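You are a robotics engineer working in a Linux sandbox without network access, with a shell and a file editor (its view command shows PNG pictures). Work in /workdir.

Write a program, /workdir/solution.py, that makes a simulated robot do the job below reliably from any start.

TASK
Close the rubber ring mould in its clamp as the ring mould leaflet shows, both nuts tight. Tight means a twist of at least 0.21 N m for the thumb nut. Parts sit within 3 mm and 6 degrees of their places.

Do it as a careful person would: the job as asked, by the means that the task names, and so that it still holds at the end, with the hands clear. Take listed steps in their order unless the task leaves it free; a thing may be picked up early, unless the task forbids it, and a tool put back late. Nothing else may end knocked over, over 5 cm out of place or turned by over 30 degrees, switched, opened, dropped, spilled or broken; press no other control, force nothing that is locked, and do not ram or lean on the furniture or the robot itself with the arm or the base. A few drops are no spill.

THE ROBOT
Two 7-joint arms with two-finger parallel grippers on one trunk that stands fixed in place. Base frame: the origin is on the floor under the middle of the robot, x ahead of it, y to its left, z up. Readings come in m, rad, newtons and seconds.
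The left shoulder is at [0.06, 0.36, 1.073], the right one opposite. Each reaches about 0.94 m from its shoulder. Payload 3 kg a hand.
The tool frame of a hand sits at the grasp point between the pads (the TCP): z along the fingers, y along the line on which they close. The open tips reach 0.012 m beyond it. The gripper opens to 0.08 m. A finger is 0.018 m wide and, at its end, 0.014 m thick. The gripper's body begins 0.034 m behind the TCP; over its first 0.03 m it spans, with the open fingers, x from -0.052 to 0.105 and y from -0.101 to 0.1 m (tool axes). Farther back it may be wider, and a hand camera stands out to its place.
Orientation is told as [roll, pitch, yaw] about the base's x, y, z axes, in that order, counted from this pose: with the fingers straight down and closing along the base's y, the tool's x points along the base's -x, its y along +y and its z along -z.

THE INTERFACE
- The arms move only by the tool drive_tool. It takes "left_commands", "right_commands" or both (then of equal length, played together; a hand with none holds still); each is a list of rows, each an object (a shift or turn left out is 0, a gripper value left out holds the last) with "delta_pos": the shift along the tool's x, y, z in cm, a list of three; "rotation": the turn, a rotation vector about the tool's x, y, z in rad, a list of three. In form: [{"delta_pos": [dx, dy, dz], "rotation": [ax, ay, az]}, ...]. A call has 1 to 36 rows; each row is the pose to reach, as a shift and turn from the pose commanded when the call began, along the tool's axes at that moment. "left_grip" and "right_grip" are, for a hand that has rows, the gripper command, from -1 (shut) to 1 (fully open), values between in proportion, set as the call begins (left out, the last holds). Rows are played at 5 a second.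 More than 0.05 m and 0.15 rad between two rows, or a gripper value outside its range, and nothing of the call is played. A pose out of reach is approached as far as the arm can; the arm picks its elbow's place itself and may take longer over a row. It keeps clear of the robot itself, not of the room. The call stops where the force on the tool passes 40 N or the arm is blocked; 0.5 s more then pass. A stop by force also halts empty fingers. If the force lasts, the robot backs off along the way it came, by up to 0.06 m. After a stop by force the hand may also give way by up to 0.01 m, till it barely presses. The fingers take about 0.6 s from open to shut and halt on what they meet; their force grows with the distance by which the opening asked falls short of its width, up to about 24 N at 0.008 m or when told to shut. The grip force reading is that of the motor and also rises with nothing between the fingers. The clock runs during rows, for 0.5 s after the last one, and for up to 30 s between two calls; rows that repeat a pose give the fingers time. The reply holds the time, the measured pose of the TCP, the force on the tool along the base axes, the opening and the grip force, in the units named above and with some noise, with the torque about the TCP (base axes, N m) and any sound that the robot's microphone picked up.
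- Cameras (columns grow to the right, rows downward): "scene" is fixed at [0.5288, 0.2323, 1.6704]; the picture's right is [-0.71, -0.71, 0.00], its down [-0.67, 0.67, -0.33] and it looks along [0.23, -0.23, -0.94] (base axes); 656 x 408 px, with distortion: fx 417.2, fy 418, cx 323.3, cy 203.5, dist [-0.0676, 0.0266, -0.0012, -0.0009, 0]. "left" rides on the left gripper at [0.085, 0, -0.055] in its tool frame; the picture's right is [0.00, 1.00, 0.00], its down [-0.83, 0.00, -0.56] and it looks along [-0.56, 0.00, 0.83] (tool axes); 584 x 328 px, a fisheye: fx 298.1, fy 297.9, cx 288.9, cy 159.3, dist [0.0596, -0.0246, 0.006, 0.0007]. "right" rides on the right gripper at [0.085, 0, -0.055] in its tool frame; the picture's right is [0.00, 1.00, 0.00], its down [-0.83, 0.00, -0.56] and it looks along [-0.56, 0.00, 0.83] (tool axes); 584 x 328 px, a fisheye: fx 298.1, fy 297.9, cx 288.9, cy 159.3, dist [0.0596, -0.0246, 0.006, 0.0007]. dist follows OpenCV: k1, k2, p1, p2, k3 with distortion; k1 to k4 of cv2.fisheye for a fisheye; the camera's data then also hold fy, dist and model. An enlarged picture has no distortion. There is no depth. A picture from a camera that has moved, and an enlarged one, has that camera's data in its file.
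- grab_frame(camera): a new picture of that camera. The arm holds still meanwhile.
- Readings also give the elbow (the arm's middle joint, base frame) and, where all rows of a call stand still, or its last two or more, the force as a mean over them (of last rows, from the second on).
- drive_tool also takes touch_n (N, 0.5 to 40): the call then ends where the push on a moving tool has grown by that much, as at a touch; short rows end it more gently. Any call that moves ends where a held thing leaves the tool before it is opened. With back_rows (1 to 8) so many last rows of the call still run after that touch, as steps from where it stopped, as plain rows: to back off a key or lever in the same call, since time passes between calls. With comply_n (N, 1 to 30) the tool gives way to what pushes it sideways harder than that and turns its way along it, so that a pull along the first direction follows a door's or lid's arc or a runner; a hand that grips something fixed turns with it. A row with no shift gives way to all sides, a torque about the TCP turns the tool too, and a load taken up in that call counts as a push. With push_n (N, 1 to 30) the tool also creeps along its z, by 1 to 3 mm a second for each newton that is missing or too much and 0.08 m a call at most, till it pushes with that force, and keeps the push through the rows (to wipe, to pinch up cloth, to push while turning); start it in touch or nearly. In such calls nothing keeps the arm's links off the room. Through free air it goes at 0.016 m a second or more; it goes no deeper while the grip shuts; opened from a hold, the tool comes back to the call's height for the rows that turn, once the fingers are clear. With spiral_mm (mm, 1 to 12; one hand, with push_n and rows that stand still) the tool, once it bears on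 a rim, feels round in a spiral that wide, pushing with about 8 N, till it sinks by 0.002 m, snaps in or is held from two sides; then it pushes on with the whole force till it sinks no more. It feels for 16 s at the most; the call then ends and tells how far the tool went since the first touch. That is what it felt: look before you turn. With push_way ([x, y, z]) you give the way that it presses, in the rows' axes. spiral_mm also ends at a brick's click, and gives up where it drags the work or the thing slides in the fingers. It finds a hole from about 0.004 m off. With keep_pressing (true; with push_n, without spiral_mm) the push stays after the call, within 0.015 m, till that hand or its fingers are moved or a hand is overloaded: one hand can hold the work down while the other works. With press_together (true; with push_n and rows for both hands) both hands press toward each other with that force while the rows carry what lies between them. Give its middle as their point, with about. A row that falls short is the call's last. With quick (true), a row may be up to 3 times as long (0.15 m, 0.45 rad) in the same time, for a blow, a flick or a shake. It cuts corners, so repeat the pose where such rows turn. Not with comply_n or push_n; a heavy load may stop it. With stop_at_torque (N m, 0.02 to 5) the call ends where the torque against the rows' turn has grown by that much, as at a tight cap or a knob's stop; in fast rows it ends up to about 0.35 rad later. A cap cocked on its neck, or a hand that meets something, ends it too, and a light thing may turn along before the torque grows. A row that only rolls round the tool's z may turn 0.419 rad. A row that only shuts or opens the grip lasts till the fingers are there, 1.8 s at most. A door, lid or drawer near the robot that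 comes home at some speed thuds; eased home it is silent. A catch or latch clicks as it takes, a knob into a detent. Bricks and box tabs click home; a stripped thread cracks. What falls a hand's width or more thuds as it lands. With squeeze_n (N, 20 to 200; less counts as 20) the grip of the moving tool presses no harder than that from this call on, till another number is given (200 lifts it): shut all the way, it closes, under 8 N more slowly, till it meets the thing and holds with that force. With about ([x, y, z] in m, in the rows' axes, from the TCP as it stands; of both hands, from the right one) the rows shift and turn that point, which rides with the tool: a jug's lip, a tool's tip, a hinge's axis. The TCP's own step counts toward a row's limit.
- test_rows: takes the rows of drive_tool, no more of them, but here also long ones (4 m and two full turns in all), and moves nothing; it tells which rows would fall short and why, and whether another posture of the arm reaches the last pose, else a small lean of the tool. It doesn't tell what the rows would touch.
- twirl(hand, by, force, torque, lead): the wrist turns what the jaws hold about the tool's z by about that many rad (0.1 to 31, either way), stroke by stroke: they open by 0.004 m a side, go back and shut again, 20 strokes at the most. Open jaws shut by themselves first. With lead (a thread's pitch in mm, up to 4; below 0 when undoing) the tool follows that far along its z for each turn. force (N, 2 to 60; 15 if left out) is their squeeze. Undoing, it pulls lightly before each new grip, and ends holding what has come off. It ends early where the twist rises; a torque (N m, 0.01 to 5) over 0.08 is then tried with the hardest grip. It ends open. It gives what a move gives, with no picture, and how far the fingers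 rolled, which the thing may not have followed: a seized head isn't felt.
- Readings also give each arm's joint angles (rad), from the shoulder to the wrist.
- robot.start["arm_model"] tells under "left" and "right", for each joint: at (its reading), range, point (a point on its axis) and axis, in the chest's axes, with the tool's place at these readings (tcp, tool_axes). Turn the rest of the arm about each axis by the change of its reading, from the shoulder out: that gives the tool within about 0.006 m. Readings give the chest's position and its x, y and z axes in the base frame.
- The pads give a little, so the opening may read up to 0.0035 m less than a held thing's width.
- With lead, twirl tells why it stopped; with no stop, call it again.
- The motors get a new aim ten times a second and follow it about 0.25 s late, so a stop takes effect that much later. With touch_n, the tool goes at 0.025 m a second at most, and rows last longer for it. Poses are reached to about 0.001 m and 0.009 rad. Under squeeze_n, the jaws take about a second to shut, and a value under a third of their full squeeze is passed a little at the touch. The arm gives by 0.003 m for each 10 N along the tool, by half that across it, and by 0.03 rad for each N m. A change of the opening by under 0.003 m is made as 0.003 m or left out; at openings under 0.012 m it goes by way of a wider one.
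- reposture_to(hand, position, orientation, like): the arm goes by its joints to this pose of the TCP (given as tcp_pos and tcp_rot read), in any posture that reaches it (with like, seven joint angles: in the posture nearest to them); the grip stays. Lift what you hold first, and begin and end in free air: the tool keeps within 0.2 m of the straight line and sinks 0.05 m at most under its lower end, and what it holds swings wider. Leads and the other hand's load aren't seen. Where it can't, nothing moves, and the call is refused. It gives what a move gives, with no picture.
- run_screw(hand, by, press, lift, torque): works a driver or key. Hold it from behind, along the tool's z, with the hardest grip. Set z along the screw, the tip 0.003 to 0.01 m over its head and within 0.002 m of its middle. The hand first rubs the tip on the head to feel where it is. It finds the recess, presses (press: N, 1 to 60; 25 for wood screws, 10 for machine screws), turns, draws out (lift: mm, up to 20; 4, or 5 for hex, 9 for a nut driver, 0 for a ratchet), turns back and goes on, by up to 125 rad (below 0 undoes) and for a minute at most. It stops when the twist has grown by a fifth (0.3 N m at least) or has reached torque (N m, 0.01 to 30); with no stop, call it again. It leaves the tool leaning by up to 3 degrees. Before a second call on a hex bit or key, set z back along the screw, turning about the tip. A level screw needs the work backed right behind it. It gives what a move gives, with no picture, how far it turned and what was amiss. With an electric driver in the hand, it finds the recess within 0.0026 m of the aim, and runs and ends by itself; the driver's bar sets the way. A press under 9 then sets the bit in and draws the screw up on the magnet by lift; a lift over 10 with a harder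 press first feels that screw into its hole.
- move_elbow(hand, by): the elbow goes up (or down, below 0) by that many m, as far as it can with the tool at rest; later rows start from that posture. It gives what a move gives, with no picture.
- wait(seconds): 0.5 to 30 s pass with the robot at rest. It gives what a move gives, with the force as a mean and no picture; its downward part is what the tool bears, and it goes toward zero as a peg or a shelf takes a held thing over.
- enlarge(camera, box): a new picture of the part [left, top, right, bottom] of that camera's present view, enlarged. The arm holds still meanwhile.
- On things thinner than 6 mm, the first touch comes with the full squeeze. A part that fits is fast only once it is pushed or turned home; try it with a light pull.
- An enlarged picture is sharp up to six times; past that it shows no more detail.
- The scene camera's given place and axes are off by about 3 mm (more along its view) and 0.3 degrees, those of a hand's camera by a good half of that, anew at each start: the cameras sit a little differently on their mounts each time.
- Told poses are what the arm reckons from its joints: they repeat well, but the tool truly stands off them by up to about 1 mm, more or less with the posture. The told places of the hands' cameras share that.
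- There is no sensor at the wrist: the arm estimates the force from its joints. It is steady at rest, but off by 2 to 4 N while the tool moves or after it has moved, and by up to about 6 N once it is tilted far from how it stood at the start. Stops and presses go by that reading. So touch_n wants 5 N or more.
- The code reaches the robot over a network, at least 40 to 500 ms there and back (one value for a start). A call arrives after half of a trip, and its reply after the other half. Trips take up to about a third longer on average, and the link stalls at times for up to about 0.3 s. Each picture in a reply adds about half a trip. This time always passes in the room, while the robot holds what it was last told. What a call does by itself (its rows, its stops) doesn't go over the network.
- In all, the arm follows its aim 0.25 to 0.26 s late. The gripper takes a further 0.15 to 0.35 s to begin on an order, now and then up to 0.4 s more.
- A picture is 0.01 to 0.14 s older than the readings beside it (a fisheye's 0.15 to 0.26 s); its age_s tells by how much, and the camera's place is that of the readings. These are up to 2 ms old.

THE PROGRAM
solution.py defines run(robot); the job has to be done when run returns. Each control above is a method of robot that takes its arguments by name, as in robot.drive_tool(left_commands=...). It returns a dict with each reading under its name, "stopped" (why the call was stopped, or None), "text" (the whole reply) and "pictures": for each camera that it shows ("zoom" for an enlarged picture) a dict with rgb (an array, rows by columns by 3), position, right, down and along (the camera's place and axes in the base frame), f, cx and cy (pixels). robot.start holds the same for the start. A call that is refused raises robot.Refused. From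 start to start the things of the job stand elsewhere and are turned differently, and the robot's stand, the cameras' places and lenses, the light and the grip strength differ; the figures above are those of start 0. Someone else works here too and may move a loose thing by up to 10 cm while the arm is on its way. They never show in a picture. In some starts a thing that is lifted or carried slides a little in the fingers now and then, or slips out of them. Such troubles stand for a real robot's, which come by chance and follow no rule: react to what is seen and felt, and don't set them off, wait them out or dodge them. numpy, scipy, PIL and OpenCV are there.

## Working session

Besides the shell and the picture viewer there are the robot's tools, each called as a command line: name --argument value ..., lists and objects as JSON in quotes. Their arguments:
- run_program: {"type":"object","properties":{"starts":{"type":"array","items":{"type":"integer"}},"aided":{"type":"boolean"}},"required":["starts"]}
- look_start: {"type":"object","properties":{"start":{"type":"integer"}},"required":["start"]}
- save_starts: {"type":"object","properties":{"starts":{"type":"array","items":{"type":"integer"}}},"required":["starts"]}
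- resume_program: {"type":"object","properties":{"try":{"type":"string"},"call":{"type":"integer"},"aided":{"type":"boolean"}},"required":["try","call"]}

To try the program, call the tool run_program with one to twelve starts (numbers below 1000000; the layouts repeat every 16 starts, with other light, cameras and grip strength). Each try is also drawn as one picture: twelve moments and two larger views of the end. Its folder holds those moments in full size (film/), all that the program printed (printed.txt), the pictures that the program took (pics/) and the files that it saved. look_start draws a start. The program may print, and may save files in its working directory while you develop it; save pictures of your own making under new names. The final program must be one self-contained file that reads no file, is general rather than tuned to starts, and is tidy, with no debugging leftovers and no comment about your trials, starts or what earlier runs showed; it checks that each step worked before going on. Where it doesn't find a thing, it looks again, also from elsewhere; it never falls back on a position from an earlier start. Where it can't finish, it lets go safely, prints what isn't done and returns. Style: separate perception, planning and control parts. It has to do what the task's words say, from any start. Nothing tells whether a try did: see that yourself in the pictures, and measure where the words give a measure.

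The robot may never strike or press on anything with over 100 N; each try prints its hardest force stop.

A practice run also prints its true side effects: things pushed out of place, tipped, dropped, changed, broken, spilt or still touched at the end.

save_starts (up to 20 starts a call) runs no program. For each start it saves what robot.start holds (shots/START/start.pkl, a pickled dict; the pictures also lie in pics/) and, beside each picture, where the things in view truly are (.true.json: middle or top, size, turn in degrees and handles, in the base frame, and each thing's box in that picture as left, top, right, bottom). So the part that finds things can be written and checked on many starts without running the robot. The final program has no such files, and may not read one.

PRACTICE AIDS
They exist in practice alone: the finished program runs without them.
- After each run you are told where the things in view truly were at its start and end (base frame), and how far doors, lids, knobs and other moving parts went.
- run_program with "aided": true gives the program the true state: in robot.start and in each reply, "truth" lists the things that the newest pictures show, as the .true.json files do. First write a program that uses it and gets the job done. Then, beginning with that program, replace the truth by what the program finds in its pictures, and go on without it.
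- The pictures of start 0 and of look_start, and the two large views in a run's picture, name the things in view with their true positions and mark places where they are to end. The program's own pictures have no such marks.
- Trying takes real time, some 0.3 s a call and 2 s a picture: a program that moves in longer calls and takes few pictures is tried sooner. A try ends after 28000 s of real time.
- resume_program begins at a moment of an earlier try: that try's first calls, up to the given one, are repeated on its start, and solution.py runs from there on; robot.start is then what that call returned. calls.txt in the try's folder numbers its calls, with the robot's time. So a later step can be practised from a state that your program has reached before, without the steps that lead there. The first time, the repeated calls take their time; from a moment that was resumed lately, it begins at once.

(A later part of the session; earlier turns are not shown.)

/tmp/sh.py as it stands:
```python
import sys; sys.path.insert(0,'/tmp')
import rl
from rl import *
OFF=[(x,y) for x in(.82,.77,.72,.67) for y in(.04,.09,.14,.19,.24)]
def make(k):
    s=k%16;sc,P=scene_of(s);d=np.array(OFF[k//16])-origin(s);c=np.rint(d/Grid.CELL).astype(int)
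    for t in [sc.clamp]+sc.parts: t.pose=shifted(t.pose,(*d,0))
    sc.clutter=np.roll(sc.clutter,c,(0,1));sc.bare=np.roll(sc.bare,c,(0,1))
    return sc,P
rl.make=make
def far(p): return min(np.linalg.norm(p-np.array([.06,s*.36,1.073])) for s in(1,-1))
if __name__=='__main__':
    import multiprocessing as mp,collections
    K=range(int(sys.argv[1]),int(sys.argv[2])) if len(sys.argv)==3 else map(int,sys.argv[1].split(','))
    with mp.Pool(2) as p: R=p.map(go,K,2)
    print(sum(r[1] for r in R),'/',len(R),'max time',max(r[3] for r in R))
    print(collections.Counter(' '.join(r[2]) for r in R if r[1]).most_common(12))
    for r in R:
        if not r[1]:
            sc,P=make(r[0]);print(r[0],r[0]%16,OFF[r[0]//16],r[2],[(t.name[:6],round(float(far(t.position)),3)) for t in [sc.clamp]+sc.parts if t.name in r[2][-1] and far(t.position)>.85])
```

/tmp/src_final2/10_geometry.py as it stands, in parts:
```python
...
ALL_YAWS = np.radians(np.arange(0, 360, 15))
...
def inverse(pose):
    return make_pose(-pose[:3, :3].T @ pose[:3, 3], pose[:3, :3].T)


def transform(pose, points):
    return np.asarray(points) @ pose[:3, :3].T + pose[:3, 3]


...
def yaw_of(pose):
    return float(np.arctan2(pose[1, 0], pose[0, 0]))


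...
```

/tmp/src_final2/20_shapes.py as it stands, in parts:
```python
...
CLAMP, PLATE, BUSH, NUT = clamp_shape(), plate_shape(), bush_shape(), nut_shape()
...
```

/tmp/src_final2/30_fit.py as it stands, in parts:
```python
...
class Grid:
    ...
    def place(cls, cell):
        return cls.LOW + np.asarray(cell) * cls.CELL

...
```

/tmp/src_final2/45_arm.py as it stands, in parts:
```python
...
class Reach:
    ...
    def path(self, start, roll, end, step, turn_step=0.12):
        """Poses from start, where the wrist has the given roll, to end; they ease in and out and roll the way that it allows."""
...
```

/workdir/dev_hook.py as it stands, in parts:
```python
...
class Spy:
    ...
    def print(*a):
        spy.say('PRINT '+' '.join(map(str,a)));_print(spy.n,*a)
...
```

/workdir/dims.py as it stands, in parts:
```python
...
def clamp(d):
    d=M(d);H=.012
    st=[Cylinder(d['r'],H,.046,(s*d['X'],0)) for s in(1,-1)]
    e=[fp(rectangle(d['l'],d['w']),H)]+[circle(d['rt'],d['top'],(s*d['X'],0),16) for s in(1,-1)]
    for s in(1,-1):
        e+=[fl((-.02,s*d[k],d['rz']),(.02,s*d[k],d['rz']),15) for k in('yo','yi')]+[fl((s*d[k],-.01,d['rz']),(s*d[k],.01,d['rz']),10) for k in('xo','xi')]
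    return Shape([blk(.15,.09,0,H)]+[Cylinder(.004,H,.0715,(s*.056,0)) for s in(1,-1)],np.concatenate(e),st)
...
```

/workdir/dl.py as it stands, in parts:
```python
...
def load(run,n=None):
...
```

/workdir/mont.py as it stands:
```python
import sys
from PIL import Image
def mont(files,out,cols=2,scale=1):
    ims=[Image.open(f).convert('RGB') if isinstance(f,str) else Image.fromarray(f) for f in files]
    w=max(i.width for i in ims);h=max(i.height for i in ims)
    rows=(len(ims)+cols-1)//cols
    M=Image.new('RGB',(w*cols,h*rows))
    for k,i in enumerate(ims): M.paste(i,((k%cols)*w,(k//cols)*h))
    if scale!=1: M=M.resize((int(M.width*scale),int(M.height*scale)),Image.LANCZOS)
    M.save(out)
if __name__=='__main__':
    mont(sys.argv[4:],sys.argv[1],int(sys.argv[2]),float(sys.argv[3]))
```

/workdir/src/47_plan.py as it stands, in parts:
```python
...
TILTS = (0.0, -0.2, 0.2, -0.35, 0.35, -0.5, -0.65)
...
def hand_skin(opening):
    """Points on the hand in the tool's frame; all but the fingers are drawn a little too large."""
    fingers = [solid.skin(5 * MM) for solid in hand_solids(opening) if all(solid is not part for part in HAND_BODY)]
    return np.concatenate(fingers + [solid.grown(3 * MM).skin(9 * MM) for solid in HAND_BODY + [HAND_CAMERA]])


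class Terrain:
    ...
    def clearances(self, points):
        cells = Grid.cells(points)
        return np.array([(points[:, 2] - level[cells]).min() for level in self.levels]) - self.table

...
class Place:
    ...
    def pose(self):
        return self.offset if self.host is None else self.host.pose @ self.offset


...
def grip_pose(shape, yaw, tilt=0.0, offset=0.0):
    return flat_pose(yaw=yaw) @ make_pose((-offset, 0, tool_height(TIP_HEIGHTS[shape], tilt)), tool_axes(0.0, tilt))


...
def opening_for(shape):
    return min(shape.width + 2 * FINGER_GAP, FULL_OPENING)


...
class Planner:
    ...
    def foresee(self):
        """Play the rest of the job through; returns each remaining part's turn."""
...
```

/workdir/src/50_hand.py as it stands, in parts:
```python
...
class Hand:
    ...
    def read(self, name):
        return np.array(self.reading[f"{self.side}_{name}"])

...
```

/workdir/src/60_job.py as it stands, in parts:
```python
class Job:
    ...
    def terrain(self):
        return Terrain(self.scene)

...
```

```bash
cd /workdir; ls /tmp/*.py | head -80; cat dl.py | head -40; cat sv.py | head -40
```

```text
/tmp/a.py
/tmp/ang.py
/tmp/ar.py
/tmp/ar2.py
/tmp/b.py
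/tmp/b2.py
/tmp/b3.py
/tmp/bl.py
/tmp/bt.py
/tmp/c.py
/tmp/d.py
/tmp/dist.py
/tmp/e.py
/tmp/e1.py
/tmp/e2.py
/tmp/e3.py
/tmp/e4.py
/tmp/ed1.py
/tmp/ed2.py
/tmp/expA.py
/tmp/expB.py
/tmp/expC.py
/tmp/expD.py
/tmp/expE.py
/tmp/expF.py
/tmp/expG.py
/tmp/expH.py
/tmp/explib2.py
/tmp/h.py
/tmp/ih.py
/tmp/ld.py
/tmp/m.py
/tmp/mc.py
/tmp/ms.py
/tmp/mv.py
/tmp/n.py
/tmp/n2.py
/tmp/neg.py
/tmp/p.py
/tmp/ph.py
/tmp/pl.py
/tmp/q.py
/tmp/q2.py
/tmp/r72.py
/tmp/rl.py
/tmp/rv.py
/tmp/s.py
/tmp/s2.py
/tmp/s3.py
/tmp/s4.py
/tmp/s5.py
/tmp/sh.py
/tmp/sl.py
/tmp/solution_025.py
/tmp/solution_final1.py
/tmp/solution_final2.py
/tmp/sq.py
/tmp/sr.py
/tmp/sv.py
/tmp/t.py
/tmp/t1.py
/tmp/x.py
/tmp/x81.py
import pickle,sys,glob,json,time
for f in sorted(glob.glob('/workdir/src/[0-4]*.py')): exec(compile(open(f).read(),f,'exec'))
from mont import mont
np.set_printoptions(precision=2,suppress=True,linewidth=170)
def cam(p):
    A=np.array([p['right'],p['down'],p['along']]).T; U,_,V=np.linalg.svd(A); return make_pose(p['position'],U@V)
def draw(v,sh,pose,oth=(),im=None,col=(255,0,0)):
    im=v.rgb.copy() if im is None else im;e=visible_edges(v,sh,pose,oth)
    for p in v.project(transform(pose,e[:,:3])): cv2.circle(im,(int(p[0]*8),int(p[1]*8)),7,col,-1,cv2.LINE_AA,3)
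    return im
NAMES={'yellow mould half':YELLOW,'pink mould half':PINK,'pressure plate':PLATE,'mould clamp':CLAMP,'slim brass core':SLIM,'stout brass core':STOUT,'brass sprue bush':BUSH,'thumb nut':NUT}
def truth(s):
    T={}
    for c in('scene','left','right'):
        for t in json.load(open(f'/workdir/shots/{s%16}/pics/000_{c}.true.json'))['things']: T[(t['name'],tuple(t['centre']))]=t
    return [(NAMES[t['name']],flat_pose(*t['centre'][:2],.74,np.radians(t['yaw']))) for t in T.values() if t['name'] in NAMES]

def survey_log(s):
    return pickle.load(open(glob.glob(f'/workdir/runs/00[89]_start{16+s}/log.pkl')[0],'rb'))[0]
def views_of(log): return [View(e['pic'],cam(e['pic']),[(hand_solids(e['width']),e['tool'])]) for e in log]
CAM_ON_TOOL=make_pose((0.085,0,-0.055),Rotation.from_matrix(np.array([[0,1,0],[-.829,0,-.559],[-.559,0,.829]]).T).as_matrix())
def run_views(run,width=0.08):
    out=[]
    for f in sorted(glob.glob(f'/workdir/runs/{run}/pics/*_zoom.png')):
        j=json.load(open(f[:-3]+'json'));j['rgb']=cv2.imread(f)[...,::-1]
        c=cam(j);out.append(View(j,c,[(hand_solids(width),c@inverse(CAM_ON_TOOL))]))
    return out
def call_views(run,width=0.08):
    calls=[int(l.split()[0]) for l in open(f'/workdir/runs/{run}/calls.txt') if 'enlarge' in l]
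    F=sorted(glob.glob(f'/workdir/runs/{run}/pics/*_zoom.png'),key=lambda f:int(f.split('/')[-1].split('_')[0]))
    calls=calls[-len(F):]
    def get(n,mount=np.eye(4),width=width):
        f=F[calls.index(n)];j=json.load(open(f[:-3]+'json'));j['rgb']=cv2.imread(f)[...,::-1]
        c=cam(j);return View(j,c@mount,[(hand_solids(width),c@inverse(CAM_ON_TOOL))])
    return calls,get
import zlib
def load(run,n=None):
    S=pickle.loads(zlib.decompress(open(f'/workdir/runs/{run}/states.z','rb').read()))
    n=max(k for k in S if n is None or k<=n);st=S[n]
    if isinstance(st,bytes): st=pickle.loads(zlib.decompress(st))
# usage: sv.py RUN first last x y [half]  -> crops round a table point in the run's pictures
import sys; from dl import *
def views_between(run,a,b,width=0.08):
    out=[]
    for f in sorted(glob.glob(f'/workdir/runs/{run}/pics/*_zoom.png')):
        n=int(f.split('/')[-1].split('_')[0])
        if a<=n<=b:
            j=json.load(open(f[:-3]+'json'));j['rgb']=cv2.imread(f)[...,::-1]
            c=cam(j);v=View(j,c,[(hand_solids(width),c@inverse(CAM_ON_TOOL))]);v.n=n;out.append(v)
    return out
def crop(v,p,half=0.06,size=240,im=None):
    c=v.project(np.array(p));r=half*v.focal[0]/v.local(np.array(p))[2]
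    M=np.array([[size/2/r,0,size/2-c[0]*size/2/r],[0,size/2/r,size/2-c[1]*size/2/r]])
    return cv2.warpAffine(v.rgb if im is None else im,M,(size,size),flags=cv2.INTER_CUBIC)
if __name__=='__main__':
    V=views_between(sys.argv[1],int(sys.argv[2]),int(sys.argv[3]));p=(float(sys.argv[4]),float(sys.argv[5]),0.75)
    V=[v for v in V if v.contains(v.project(np.array(p)))];print([v.n for v in V],V[0].rgb.shape)
    mont([crop(v,p,float(sys.argv[6]) if len(sys.argv)>6 else 0.06) for v in V],'v/a.png',5,1)
```

```bash
cd /workdir; cat src/50_hand.py src/45_arm.py src/48_views.py
```

```text
# ======================================================================================
# Control
# ======================================================================================

class Lost(Trouble):
    """Something is not where it was thought to be."""


class Outdated(Trouble):
    """A plan no longer suits what is seen."""


class FellShort(Trouble):
    """An arm could not take a pose."""


def camera_pose(picture):
    axes = Rotation.from_matrix(np.array([picture["right"], picture["down"], picture["along"]]).T).as_matrix()
    return make_pose(picture["position"], axes)


def grip_command(opening):
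    return 2 * opening / FULL_OPENING - 1


class Hand:
    """One arm with its gripper and its camera."""

    ROWS_PER_CALL, REST_ROWS = 34, 2
    TOUCH, LIGHT_SQUEEZE, HARD_SQUEEZE = 7.0, 15.0, 60.0
    BRISK_ROLL, FEELING_ROLLS, CORNER_RISE = 0.3, (0.2,) * 4, 0.7 * MM

    def __init__(self, robot, side):
        self.robot, self.side, self.reading = robot, side, robot.start
        self.reach = Reach(robot.start["arm_model"][side], np.array(robot.start["chest position"]))
        self.lens = robot.start["pictures"][side]
        self.camera_on_tool = inverse(self.pose) @ camera_pose(self.lens)
        self.viewpoints = Viewpoints(self.reach, self.camera_on_tool)
        self.mount_error = np.eye(4)
        self.load, self.load_pose = None, None

    def read(self, name):
        return np.array(self.reading[f"{self.side}_{name}"])

    @property
    def pose(self):
        return make_pose(self.read("tcp_pos"), Rotation.from_euler("xyz", self.read("tcp_rot")).as_matrix() @ FINGERS_DOWN)

    @property
    def opening(self):
        return float(self.read("gripper_width"))

    @property
    def roll(self):
        return self.reach.roll_of_joint(self.read("joint angles")[6])

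    @property
    def blockers(self):
        """The hand's solids and its load's, with their poses in the tool's frame."""
        return [(hand_solids(self.opening), np.eye(4))] + ([(self.load.solids, self.load_pose)] if self.load else [])

    @property
    def skin(self):
        load = [transform(self.load_pose, solid.skin(8 * MM)) for solid in self.load.solids] if self.load else []
        return np.concatenate([hand_skin(round(self.opening, 3))] + load)

    def holds(self, shape):
        return -4.5 * MM < self.opening - shape.width < 2.5 * MM

    def path_to(self, goal, step):
        return self.reach.path(self.pose, self.roll, goal, step)

    def play(self, poses, grip=None, **options):
        """One call through the poses, which count from the measured pose; returns why it was stopped, or None."""
        steps = [inverse(self.pose) @ pose for pose in poses]
        rows = [{"delta_pos": (100 * step[:3, 3]).tolist(), "rotation": rotation_vector(step).tolist()} for step in steps]
        if grip is not None:
            options[f"{self.side}_grip"] = grip
        self.reading = self.robot.drive_tool(**{f"{self.side}_commands": rows}, **options)
        if self.load and not self.holds(self.load):
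            self.load = None
            raise Lost("the part slipped out of the fingers")
        return self.reading["stopped"]

    def follow(self, poses, grip=None):
        """Go through the poses in free air and come to rest on the last."""
        for first in range(0, len(poses), self.ROWS_PER_CALL):
            stretch = poses[first:first + self.ROWS_PER_CALL]
            for _ in range(3):
                if self.play(stretch + [stretch[-1]] * self.REST_ROWS, grip):
                    raise Lost(f"the {self.side} hand met something on its way")
                if self.is_at(stretch[-1], 3 * MM):
                    break
                stretch = self.path_to(stretch[-1], 0.03)[:self.ROWS_PER_CALL]
            if not self.is_at(stretch[-1], 5 * MM):
                raise FellShort(f"the {self.side} arm fell short of a pose")

    def is_at(self, pose, tolerance):
        return is_near(self.pose, pose, tolerance, 11 * tolerance)

    def straighten(self, goal, posture):
        """Go by the joints to an upright pose if the arm is not there yet or its elbow has wandered round."""
        if abs(self.read("joint angles")[2]) > 0.25 or not self.is_at(goal, 0.02):
            with suppress(self.robot.Refused):
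                self.reading = self.robot.reposture_to(hand=self.side, position=goal[:3, 3].tolist(), orientation=[0.0, 0.0, 0.0], like=list(posture))

    def travel(self, goal, terrain, opening=None):
        skin = self.skin if opening is None else np.concatenate([self.skin, hand_skin(opening)])
        poses = route(self.reach, terrain, self.pose, self.roll, goal, skin, 0.03 if self.load else 0.042)
        self.follow(poses, None if opening is None else grip_command(opening))

    def rise(self, height):
        """Go straight up by the height, or as far as the arm can."""
        with suppress(FellShort):
            self.follow(self.path_to(raised(self.pose, height), 0.015))

    def feel_down(self, start, depth, force=TOUCH, step=3 * MM, way=-UP):
        """Go to a pose nearby, and down from it by the depth until the force is felt; returns whether it was."""
        for _ in range(3):
            if not self.is_at(start, 1.2 * MM):
                self.follow(self.path_to(start, 0.015))
        count = int(np.clip(np.ceil(depth / step), 1, self.ROWS_PER_CALL))
        return bool(self.play([shifted(start, way * depth * (row + 1) / count) for row in range(count)], touch_n=force))

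    def press(self, force, wiggle=0.0, shift=(0, 0, 0), **options):
        """Press straight down where the tool stands, if asked shifting it and working it so far to and fro."""
        steps = np.diag([wiggle, wiggle, 0, 0, 0, 0.025])[[5, 0, 1]] if wiggle else []
        middle = shifted(self.pose, shift)
        poses = [nudged(middle, sign * step) for step in steps for sign in (1, 1, -1, -1)]
        self.play(poses + [middle] * 5, push_n=force, push_way=(-UP @ self.pose[:3, :3]).tolist(), **options)

    def move_fingers(self, opening):
        """Drive the fingers to the opening, and once more if a jolt has halted them."""
        if self.play([self.pose], grip_command(opening)):
            self.play([self.pose], grip_command(opening))

    def open_to(self, opening):
        """Open the fingers; a round load is first left to steady itself between them."""
        load, self.load = self.load, None
        if load and load.is_round:
            self.play([self.pose] * 12, grip_command(load.width + 2.2 * MM))
        self.move_fingers(opening)

    def grip(self, shape, load_pose):
        self.move_fingers(0.0)
        if not self.holds(shape):
            raise Lost(f"the fingers did not close on the {shape.name}")
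        self.load, self.load_pose = shape.squeezed_to(self.opening), load_pose

    def twirl(self, angle, torque):
        """Turn a nut clockwise by the angle; returns whether the twist rose to the torque first."""
        squeeze = self.HARD_SQUEEZE if torque > 0.1 else self.LIGHT_SQUEEZE
        while angle > 0.15:
            self.reading = self.robot.twirl(hand=self.side, by=min(angle, 31.0), force=squeeze, torque=torque, lead=THREAD_PITCH / MM)
            reason = self.reading["stopped"]
            if reason and "twist" in reason:
                return True
            if reason or self.reading["fingers rolled"] < 0.1:
                raise Trouble(f"a nut could not be turned ({reason})")
            angle -= self.reading["fingers rolled"]
        return False

    def wring(self, angle):
        """Roll briskly clockwise with the hardest grip on a nut; returns whether the fingers ended up riding over its corners."""
        clear, openings = self.opening, []
        self.move_fingers(0.0)
        if not self.holds(NUT):
            raise Lost("the fingers did not close on a nut")
        for turn in (angle - sum(self.FEELING_ROLLS), *self.FEELING_ROLLS):
            count = int(np.ceil(turn / self.BRISK_ROLL))
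            self.play([self.pose @ flat_pose(yaw=turn * (row + 1) / count) for row in range(count)])
            openings.append(self.opening)
        self.move_fingers(clear)
        return np.ptp(openings) > self.CORNER_RISE

    def look(self, points=None):
        """An undistorted picture that takes in the points, or as much as the lens does."""
        size = np.array(self.lens["rgb"].shape[1::-1])
        middle, half = size / 2, size[1] / 2
        if points is not None:
            local = transform(inverse(self.pose @ self.camera_on_tool), points)
            off_axis = np.arctan2(np.linalg.norm(local[:, :2], axis=1), local[:, 2])
            pixels = (self.lens["cx"], self.lens["cy"]) + self.lens["f"] * off_axis[:, None] * unit(local[:, :2])
            low, high = np.clip(pixels.min(0), 0, size), np.clip(pixels.max(0), 0, size)
            middle, half = (low + high) / 2, np.clip((high - low).max() / 2 + 14, size[0] / 12, half)
        corner = np.rint(np.clip(middle - half, 0, size - 2 * int(half))).astype(int)
        box = [*corner.tolist(), *(corner + 2 * int(half)).tolist()]
        picture = self.robot.enlarge(camera=self.side, box=box)["pictures"]["zoom"]
        return View(picture, camera_pose(picture) @ self.mount_error, [(solids, self.pose @ pose) for solids, pose in self.blockers])

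    def refit_load(self, view, others):
        """Measure how the load sits in the fingers, unless it is hidden; returns False if it is not there."""
        bare = copy.copy(view)
        bare.blockers = view.blockers[:1]
        if share_shown(bare, self.load, self.pose @ self.load_pose, others) < 0.12:
            return True
        pose, support = fit_held(bare, self.load, self.pose @ self.load_pose, self.pose[:3, :3], others)
        if support > FAIR_SUPPORT:
            self.load_pose = inverse(self.pose) @ pose
        return support > FAIR_SUPPORT


# ======================================================================================
# Planning
# ======================================================================================

class Reach:
    """What one arm can reach, and the paths of its tool."""

    STRETCH_MARGIN = 0.009
    ROLL_MARGIN = 0.25

    def __init__(self, model, chest):
        points = np.array(model["point"]) + chest
        axes = np.array(model["axis"])
        start = make_pose(np.array(model["tcp"]) + chest, np.array(model["tool_axes"]).T)
        wrist = transform(inverse(start), points[5])
        self.shoulder = points[0]
        self.stretch = np.linalg.norm(points[3] - points[0]) + np.linalg.norm(points[5] - points[3])
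        self.wrist_back, self.wrist_aside = -wrist[2], np.hypot(*wrist[:2])
        self.roll_sense = -np.sign(axes[6] @ start[:3, 2])
        self.roll_zero = heading_of(wrist) - self.roll_sense * model["at"][6]
        self.roll_range = np.sort(self.roll_of_joint(np.array(model["range"][6])))

    def roll_of_joint(self, angle):
        return self.roll_zero + self.roll_sense * angle

    def _forearm(self, pose):
        """Roughly the forearm's direction, with the elbow up."""
        return unit(unit(pose[:3, 3] - self.wrist_back * pose[:3, 2] - self.shoulder) - 0.25 * UP)

    def _outward(self, pose):
        """The direction from the wrist to the tool's axis."""
        forearm, along = self._forearm(pose), pose[:3, 2]
        return unit(forearm - (forearm @ along) * along)

    def bend(self, pose):
        """The angle by which the tool points more steeply down than the forearm."""
        forearm, along = self._forearm(pose), pose[:3, 2]
        return np.arccos(forearm @ along) * np.sign(forearm[2] - along[2] + 0.2)

    def slack(self, pose):
        """How much farther the arm could still stretch at this pose."""
        wrist = pose[:3, 3] - self.wrist_back * pose[:3, 2] - self.wrist_aside * self._outward(pose)
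        return self.stretch - self.STRETCH_MARGIN - np.linalg.norm(wrist - self.shoulder)

    def roll(self, pose):
        """The last joint's turn at this pose, counted anticlockwise from above."""
        outward = self._outward(pose) @ pose[:3, :3]
        middle = self.roll_range.mean()
        return middle + wrapped(heading_of(-outward) - middle)

    def roll_slack(self, pose):
        roll = self.roll(pose)
        return min(roll - self.roll_range[0], self.roll_range[1] - roll) - self.ROLL_MARGIN

    def allows(self, pose):
        return self.slack(pose) > 0 and self.roll_slack(pose) > 0

    def _swing_and_twist(self, pose, roll):
        swing = swing_between(-UP, pose[:3, 2])
        twist = yaw_of(rotation(-swing) @ pose[:3, :3] @ FINGERS_DOWN)
        expected = heading_of(pose[:3, 3] - self.shoulder) + roll
        return np.append(swing, expected + wrapped(twist - expected))

    def path(self, start, roll, end, step, turn_step=0.12):
        """Poses from start, where the wrist has the given roll, to end; they ease in and out and roll the way that it allows."""
        travel = end[:3, 3] - start[:3, 3]
        slight = is_near(start, raised(end, -travel[2]), 0.03, 0.15)
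        first, last = self._swing_and_twist(start, roll), self._swing_and_twist(end, roll if slight else self.roll(end))
        length = max(np.linalg.norm(travel) / step, np.linalg.norm(last - first) / turn_step)
        count = int(np.ceil(length)) + (2 if length > 2 else 0) or 1
        pace = np.minimum(1, np.minimum(np.arange(count) + 1, count - np.arange(count)) / 3) if length > 2 else np.ones(count)
        pace = pace if pace.sum() >= length else np.insert(pace, count // 2, 1.0)
        poses = []
        for share in np.cumsum(pace) / pace.sum():
            turn = first + share * (last - first)
            poses.append(make_pose(start[:3, 3] + share * travel, rotation(turn[:3]) @ tool_axes(turn[3])))
        return poses


class Viewpoints:
    """Tool poses from which one hand's camera sees what is needed."""

    SURVEY_ROUNDS = ([(0.52, 0.16, 0.0, -0.48), (0.76, 0.16, 0.0, -0.30)],
                     [(0.86, 0.04, 0.0, -0.05), (0.60, 0.34, 0.0, -0.45), (0.60, -0.05, -0.5, -0.35)])

    def __init__(self, reach, camera_on_tool):
        self.reach, self.camera_on_tool = reach, camera_on_tool

    def aimed_at(self, target, distance, yaw, tilt=0.0):
        axes = tool_axes(yaw, tilt)
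        return make_pose(target - axes @ transform(self.camera_on_tool, (0, 0, distance)), axes)

    def usable(self, tool, terrain, skin):
        return (self.reach.slack(tool) > 8 * MM and self.reach.roll_slack(tool) > 0
                and terrain.clearances(transform(tool, skin))[2] > 10 * MM)

    def survey(self, round_number, height):
        outward = np.sign(self.reach.shoulder[1])
        tools = [self.aimed_at(np.array([x, outward * y, height - 0.43]), 0.44, outward * yaw, tilt)
                 for x, y, yaw, tilt in self.SURVEY_ROUNDS[round_number]]
        return [tool for tool in tools if self.reach.allows(tool)]

    def all_round(self, target, distance, terrain):
        """Views of the target from all sides, in the order of the wrist's roll."""
        ahead = heading_of(target - self.reach.shoulder)
        rolls = np.linspace(self.reach.roll_range[0] + 0.55, self.reach.roll_range[1] - 0.55, 4)
        tools = [self.aimed_at(target, distance, ahead + roll) for roll in rolls]
        tools.insert(2, self.aimed_at(target, distance + 0.05, ahead + rolls.mean(), -0.45))
        return [tool for tool in tools if self.usable(tool, terrain, hand_skin(FULL_OPENING))]

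    def facing(self, target, normal, terrain):
        """A view down onto the target from the side of the normal, or from the arm's own side; None if there is none."""
        ahead = heading_of(target - self.reach.shoulder if normal is None else -normal)
        tools = (self.aimed_at(target, 0.21, ahead + turn, tilt) for turn in (0, 0.4, -0.4, 0.7, -0.7) for tilt in (0.1, -0.1))
        return next((tool for tool in tools if self.usable(tool, terrain, hand_skin(FULL_OPENING))), None)

    def of_stack(self, scene, over, terrain, skin, blockers):
        """Near the tool pose over, the one that shows most of the stack past the hand and what it holds."""
        def worth(tool):
            view = View.imagined(tool @ self.camera_on_tool, [(solids, tool @ pose) for solids, pose in blockers])
            shown = len(visible_edges(view, shape, scene.clamp.pose, ()))
            return np.log(shown + 1) - 3 * np.linalg.norm(tool[:3, 3] - over[:3, 3])

        shape = scene.stack_shape()
        ahead, aside = (unit(over[:3, axis] * (1, 1, 0)) for axis in (0, 1))
        tools = [shifted(over, -back * ahead + side * aside + up * UP) for back in (0.0, 0.03, 0.06)
                 for side in (0.0, 0.06, -0.06, 0.11, -0.11) for up in (0.05, 0.08, 0.11)]
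        return max((tool for tool in tools if self.usable(tool, terrain, skin)), key=worth, default=raised(over, 0.08))
```

```bash
cd /workdir; sed -n 40,80p dl.py; cat > /tmp/u1.py <<'E'
import sys; sys.path.insert(0,'/workdir')
exec(open('/workdir/dl.py').read())
r=load('071_start153',349);print(type(r),len(r))
sc,pl=r[:2]
for t in sc.stack+[sc.bush]: print(t.name,(inverse(sc.clamp.pose)@t.pose)[:3,3]*1e3,np.degrees(yaw_of(inverse(sc.clamp.pose)@t.pose)))
T=pl.foresee();t=T[0];print(t.move)
print((inverse(sc.clamp.pose)@t.place.pose)[:3,3]*1e3)
for tilt in TILTS:
  print(tilt,[round(float(t.terrain.clearances(transform(t.place.pose@grip_pose(BUSH,y,tilt),hand_skin(opening_for(BUSH))))[0]*1e3),1) for y in ALL_YAWS])
E
python /tmp/u1.py; cat src/20_shapes.py | sed -n 60,151p
```

```text
    if isinstance(st,bytes): st=pickle.loads(zlib.decompress(st))
    sc=Scene();T=[sc.clamp]+sc.parts
    for t,p in zip(T,st['poses']): t.pose=p
    sc.mounted=[T[i] for i in st['mounted']];sc.table=st['table'];sc.clutter=st['clutter'].astype(np.float32)
    sc.bare=np.unpackbits(st['bare']).reshape(Grid.SHAPE)>0
    s=st['start']
    P=Planner(sc,{side:Reach(s['arm_model'][side],np.array(s['chest position'])) for side in('right','left')})
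    sides={};side=None
    for l in open(f'/workdir/runs/{run}/log.txt'):
        w=l.split()
        if len(w)>3 and w[2] in('drive_tool','reposture_to','twirl'): sides[int(w[0])+1]=sides[int(w[0])+2]={'l':'left','r':'right'}[w[3]],float(l.split(' w=')[1].split('/')[0])/1e3
    try: calls,g=call_views(run)
    except Exception: calls,g=[],None
    def views(a,b=None): return [g(c,st['mounts'][sides[c][0]],sides[c][1]) for c in calls if a<=c<=(b or a)]
    return sc,P,views
<class 'tuple'> 3
clamp [0. 0. 0.] 1.0569392462697436e-16
yellow mould half [ 1.08  4.9  11.16] 4.365555858701816
stout core [18.82  4.05 19.15] 94.37093648764717
slim core [-15.21   4.25  19.17] -160.66775896752068
pink mould half [ 2.36  1.58 27.22] -0.14511619594150676
pressure plate [ 0.09  0.54 43.86] 179.94144545610857
thumb nut [55.98 -0.05 51.73] 116.89198095111742
thumb nut [-55.94  -0.05  52.27] 123.57381782537213
sprue bush [ -63.16 -136.65   -0.08] 89.13356231671807
None
[  2.31 -15.42  31.21]
0.0 [0.3, 0.3, 0.3, 0.3, 0.3, 0.3, 0.3, 0.3, 0.3, 0.3, 0.3, 0.3, 0.3, 0.3, 0.3, 0.3, 0.3, 0.3, 0.3, 0.3, 0.3, 0.3, 0.3, 0.3]
-0.2 [0.3, 0.3, 0.3, 0.3, 0.3, 0.3, 0.3, 0.3, 0.3, 0.3, 0.3, 0.3, 0.3, 0.4, 0.4, 0.4, 0.3, 0.3, 0.3, 0.3, 0.3, 0.3, 0.3, 0.3]
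0.2 [0.3, 0.4, 0.4, 0.4, 0.3, 0.3, 0.3, 0.3, 0.3, 0.3, 0.3, 0.3, 0.3, 0.3, 0.3, 0.3, 0.3, 0.3, 0.3, 0.3, 0.3, 0.3, 0.3, 0.3]
-0.35 [0.3, 0.3, 0.3, 0.3, 0.3, 0.3, 0.3, 0.3, 0.3, 0.3, 0.3, 0.3, 0.3, 0.3, 0.3, 0.3, 0.3, 0.3, 0.3, 0.3, 0.3, 0.3, 0.3, 0.3]
0.35 [0.3, 0.3, 0.3, 0.3, 0.3, 0.3, 0.3, 0.3, 0.3, 0.3, 0.3, 0.3, 0.3, 0.3, 0.3, 0.3, 0.3, 0.3, 0.3, 0.3, 0.3, 0.3, 0.3, 0.3]
-0.5 [0.3, 0.3, 0.3, 0.3, 0.3, 0.3, 0.3, 0.3, 0.3, 0.3, 0.3, 0.3, 0.3, 0.3, 0.3, 0.3, 0.3, 0.3, 0.3, 0.3, 0.3, 0.3, 0.3, 0.3]
-0.65 [-0.5, -0.5, -0.5, 0.3, 0.3, 0.3, 0.3, 0.3, 0.3, 0.3, -1.0, -1.0, -1.0, 0.3, 0.3, 0.3, 0.3, 0.3, 0.3, 0.3, 0.3, 0.3, 0.3, 0.3]
STUDS = [(56 * MM, 0.0), (-56 * MM, 0.0)]
STOUT_BORE, SLIM_BORE, SPRUE = (16 * MM, 0.0), (-17 * MM, 0.0), (0.0, -17 * MM)
PLATE_TOP = BASE_TOP + 2 * HALF_HEIGHT + PLATE_HEIGHT
THREAD_PITCH, THREAD_START = 1.25 * MM, PLATE_TOP + 7.3 * MM


def clamp_shape():
    ribs = [block(48 * MM, 5 * MM, BASE_TOP, RIB_TOP, y=side * 28.5 * MM) for side in (1, -1)]
    ribs += [block(5 * MM, 24 * MM, BASE_TOP, RIB_TOP, x=side * 39.5 * MM) for side in (1, -1)]
    studs = [Cylinder(3.95 * MM, BASE_TOP, STUD_TOP - 1 * MM, centre) for centre in STUDS]
    edges = [polygon(rectangle(149.4 * MM, 89.4 * MM), BASE_TOP - 0.6 * MM)]
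    edges += [circle(3 * MM, STUD_TOP, centre, 14) for centre in STUDS]
    return Shape("clamp", "steel", BASE_TOP, [block(149.6 * MM, 89.6 * MM, 0, BASE_TOP - 0.5 * MM)] + ribs + studs,
                 np.concatenate(edges), [Cylinder(3.95 * MM, 22 * MM, STUD_TOP - 2 * MM, centre) for centre in STUDS],
                 period=np.pi, width=62 * MM, outline=rectangle(150 * MM, 90 * MM), waist=BASE_TOP)


def half_shape(name, colour, bevel, circles_above, circles_below):
    def circles(sizes, z):
        return [circle(radius * MM, z, centre, int(4 * radius + 8)) for radius, centre in sizes]

    corners = rectangle(72 * MM, 50 * MM)
    edges = [polygon(rectangle(72 * MM - bevel, 50 * MM - bevel), HALF_HEIGHT - bevel / 3), polygon(corners, bevel)]
    edges += [line((*corner, 0), (*corner, HALF_HEIGHT)) for corner in corners * (1 - bevel / 0.08)] + circles(circles_above, HALF_HEIGHT)
    return Shape(name, colour, HALF_HEIGHT, [block(72 * MM, 50 * MM, 0, HALF_HEIGHT)], np.concatenate(edges),
                 width=50 * MM, outline=corners, waist=3 * MM, soft=True, underside=tuple(circles(circles_below, 0.0)))


def plate_shape():
    edges = [polygon(rectangle(140 * MM, 52 * MM), PLATE_HEIGHT)]
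    edges += [circle(4.6 * MM, PLATE_HEIGHT, centre, 28) for centre in STUDS]
    edges += [circle(3.8 * MM, PLATE_HEIGHT, (0.0, side * SPRUE[1]), 24) for side in (1, -1)]
    return Shape("pressure plate", "steel", PLATE_HEIGHT, [block(140 * MM, 52 * MM, 0, PLATE_HEIGHT)], np.concatenate(edges),
                 period=np.pi, width=52 * MM, outline=rectangle(140 * MM, 52 * MM), waist=PLATE_HEIGHT, reversible=True)


def turned_over(quarters, middle, lift):
    """The pose of a round part turned over about the point so high on its axis, which then lies at lift."""
    return make_pose(UP * lift, rotation([0, quarters * np.pi / 2, 0])) @ flat_pose(z=-middle)


def core_shape(name, radius):
    height, chamfer = 23 * MM, 1.35 * MM
    body, ends = Cylinder(radius, chamfer, height - chamfer), Cylinder(radius - 1.18 * MM, 0, height)
    edges = [circle(solid.radius, z) for solid in (body, ends) for z in (solid.top, solid.bottom)]
    return Shape(name, "gold", height, [body, ends], np.concatenate(edges), [body], period=0, width=2 * radius,
                 outline=circle(radius, 0)[:, :2], waist=10 * MM, rests=(turned_over(1, height / 2, radius),), reversible=True)


def bush_shape():
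    height = 34 * MM
    head, stem = Cylinder(8 * MM, STEM_LENGTH, height), Cylinder(2.8 * MM, 0, STEM_LENGTH)
    edges = [circle(8 * MM, height), circle(6.14 * MM, height), circle(8 * MM, STEM_LENGTH), circle(2.8 * MM, 0, count=16)]
    return Shape("sprue bush", "gold", height, [head, stem], np.concatenate(edges), [head, stem], period=0, width=16 * MM,
                 outline=circle(8 * MM, 0)[:, :2], waist=24 * MM,
                 rests=(turned_over(1, 27 * MM, 8 * MM), turned_over(2, 27 * MM, 7 * MM)))


def nut_shape():
    height, collar = 15 * MM, 5 * MM
    corners = circle(15 * MM, 0, count=12)[:, :2]
    edges = [polygon(corners, height), polygon(corners, collar), circle(4.22 * MM, height, count=28)]
    return Shape("thumb nut", "black", height, [Cylinder(14.6 * MM, collar, height), Cylinder(10 * MM, 0, collar)],
                 np.concatenate(edges), period=np.pi / 6, width=29 * MM, outline=corners, waist=collar + 2 * MM,
                 underside=(circle(10 * MM, 0), circle(4.22 * MM, 0, count=28)))


CLAMP, PLATE, BUSH, NUT = clamp_shape(), plate_shape(), bush_shape(), nut_shape()
RING_GROOVES, PINK_HOLES = [(12.8, STOUT_BORE), (10.54, SLIM_BORE)], [(10.04, STOUT_BORE), (7.76, SLIM_BORE), (3.18, SPRUE)]
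YELLOW = half_shape("yellow mould half", "gold", 0.3 * MM, RING_GROOVES, [])
PINK = half_shape("pink mould half", "pink", 0.0, PINK_HOLES, PINK_HOLES)
STOUT, SLIM = core_shape("stout core", 9.75 * MM), core_shape("slim core", 7.45 * MM)

FINGER_TIP = 12 * MM
FULL_OPENING = 80 * MM
HAND_BODY = [Box((-22 * MM, -101 * MM, -112 * MM), (22 * MM, 101 * MM, -34 * MM)),
             Box((-53 * MM, -18 * MM, -82 * MM), (-22 * MM, 18 * MM, -44 * MM)),
             Cylinder(46 * MM, -220 * MM, -100 * MM)]
HAND_CAMERA = Box((74 * MM, -14 * MM, -84 * MM), (109 * MM, 14 * MM, -48 * MM))


def hand_solids(opening):
    """The fingers and the hand's body in the tool's frame."""
    half = opening / 2
    fingers = []
    for side in (1, -1):
        fingers.append(block(19 * MM, 15 * MM, -9 * MM, FINGER_TIP, y=side * (half + 7 * MM)))
        fingers.append(block(21 * MM, 17 * MM, -21 * MM, -9 * MM, y=side * (half + 13.5 * MM)))
        fingers.append(block(21 * MM, 17 * MM, -34 * MM, -21 * MM, y=side * (half + 18 * MM)))
    return fingers + HAND_BODY
```

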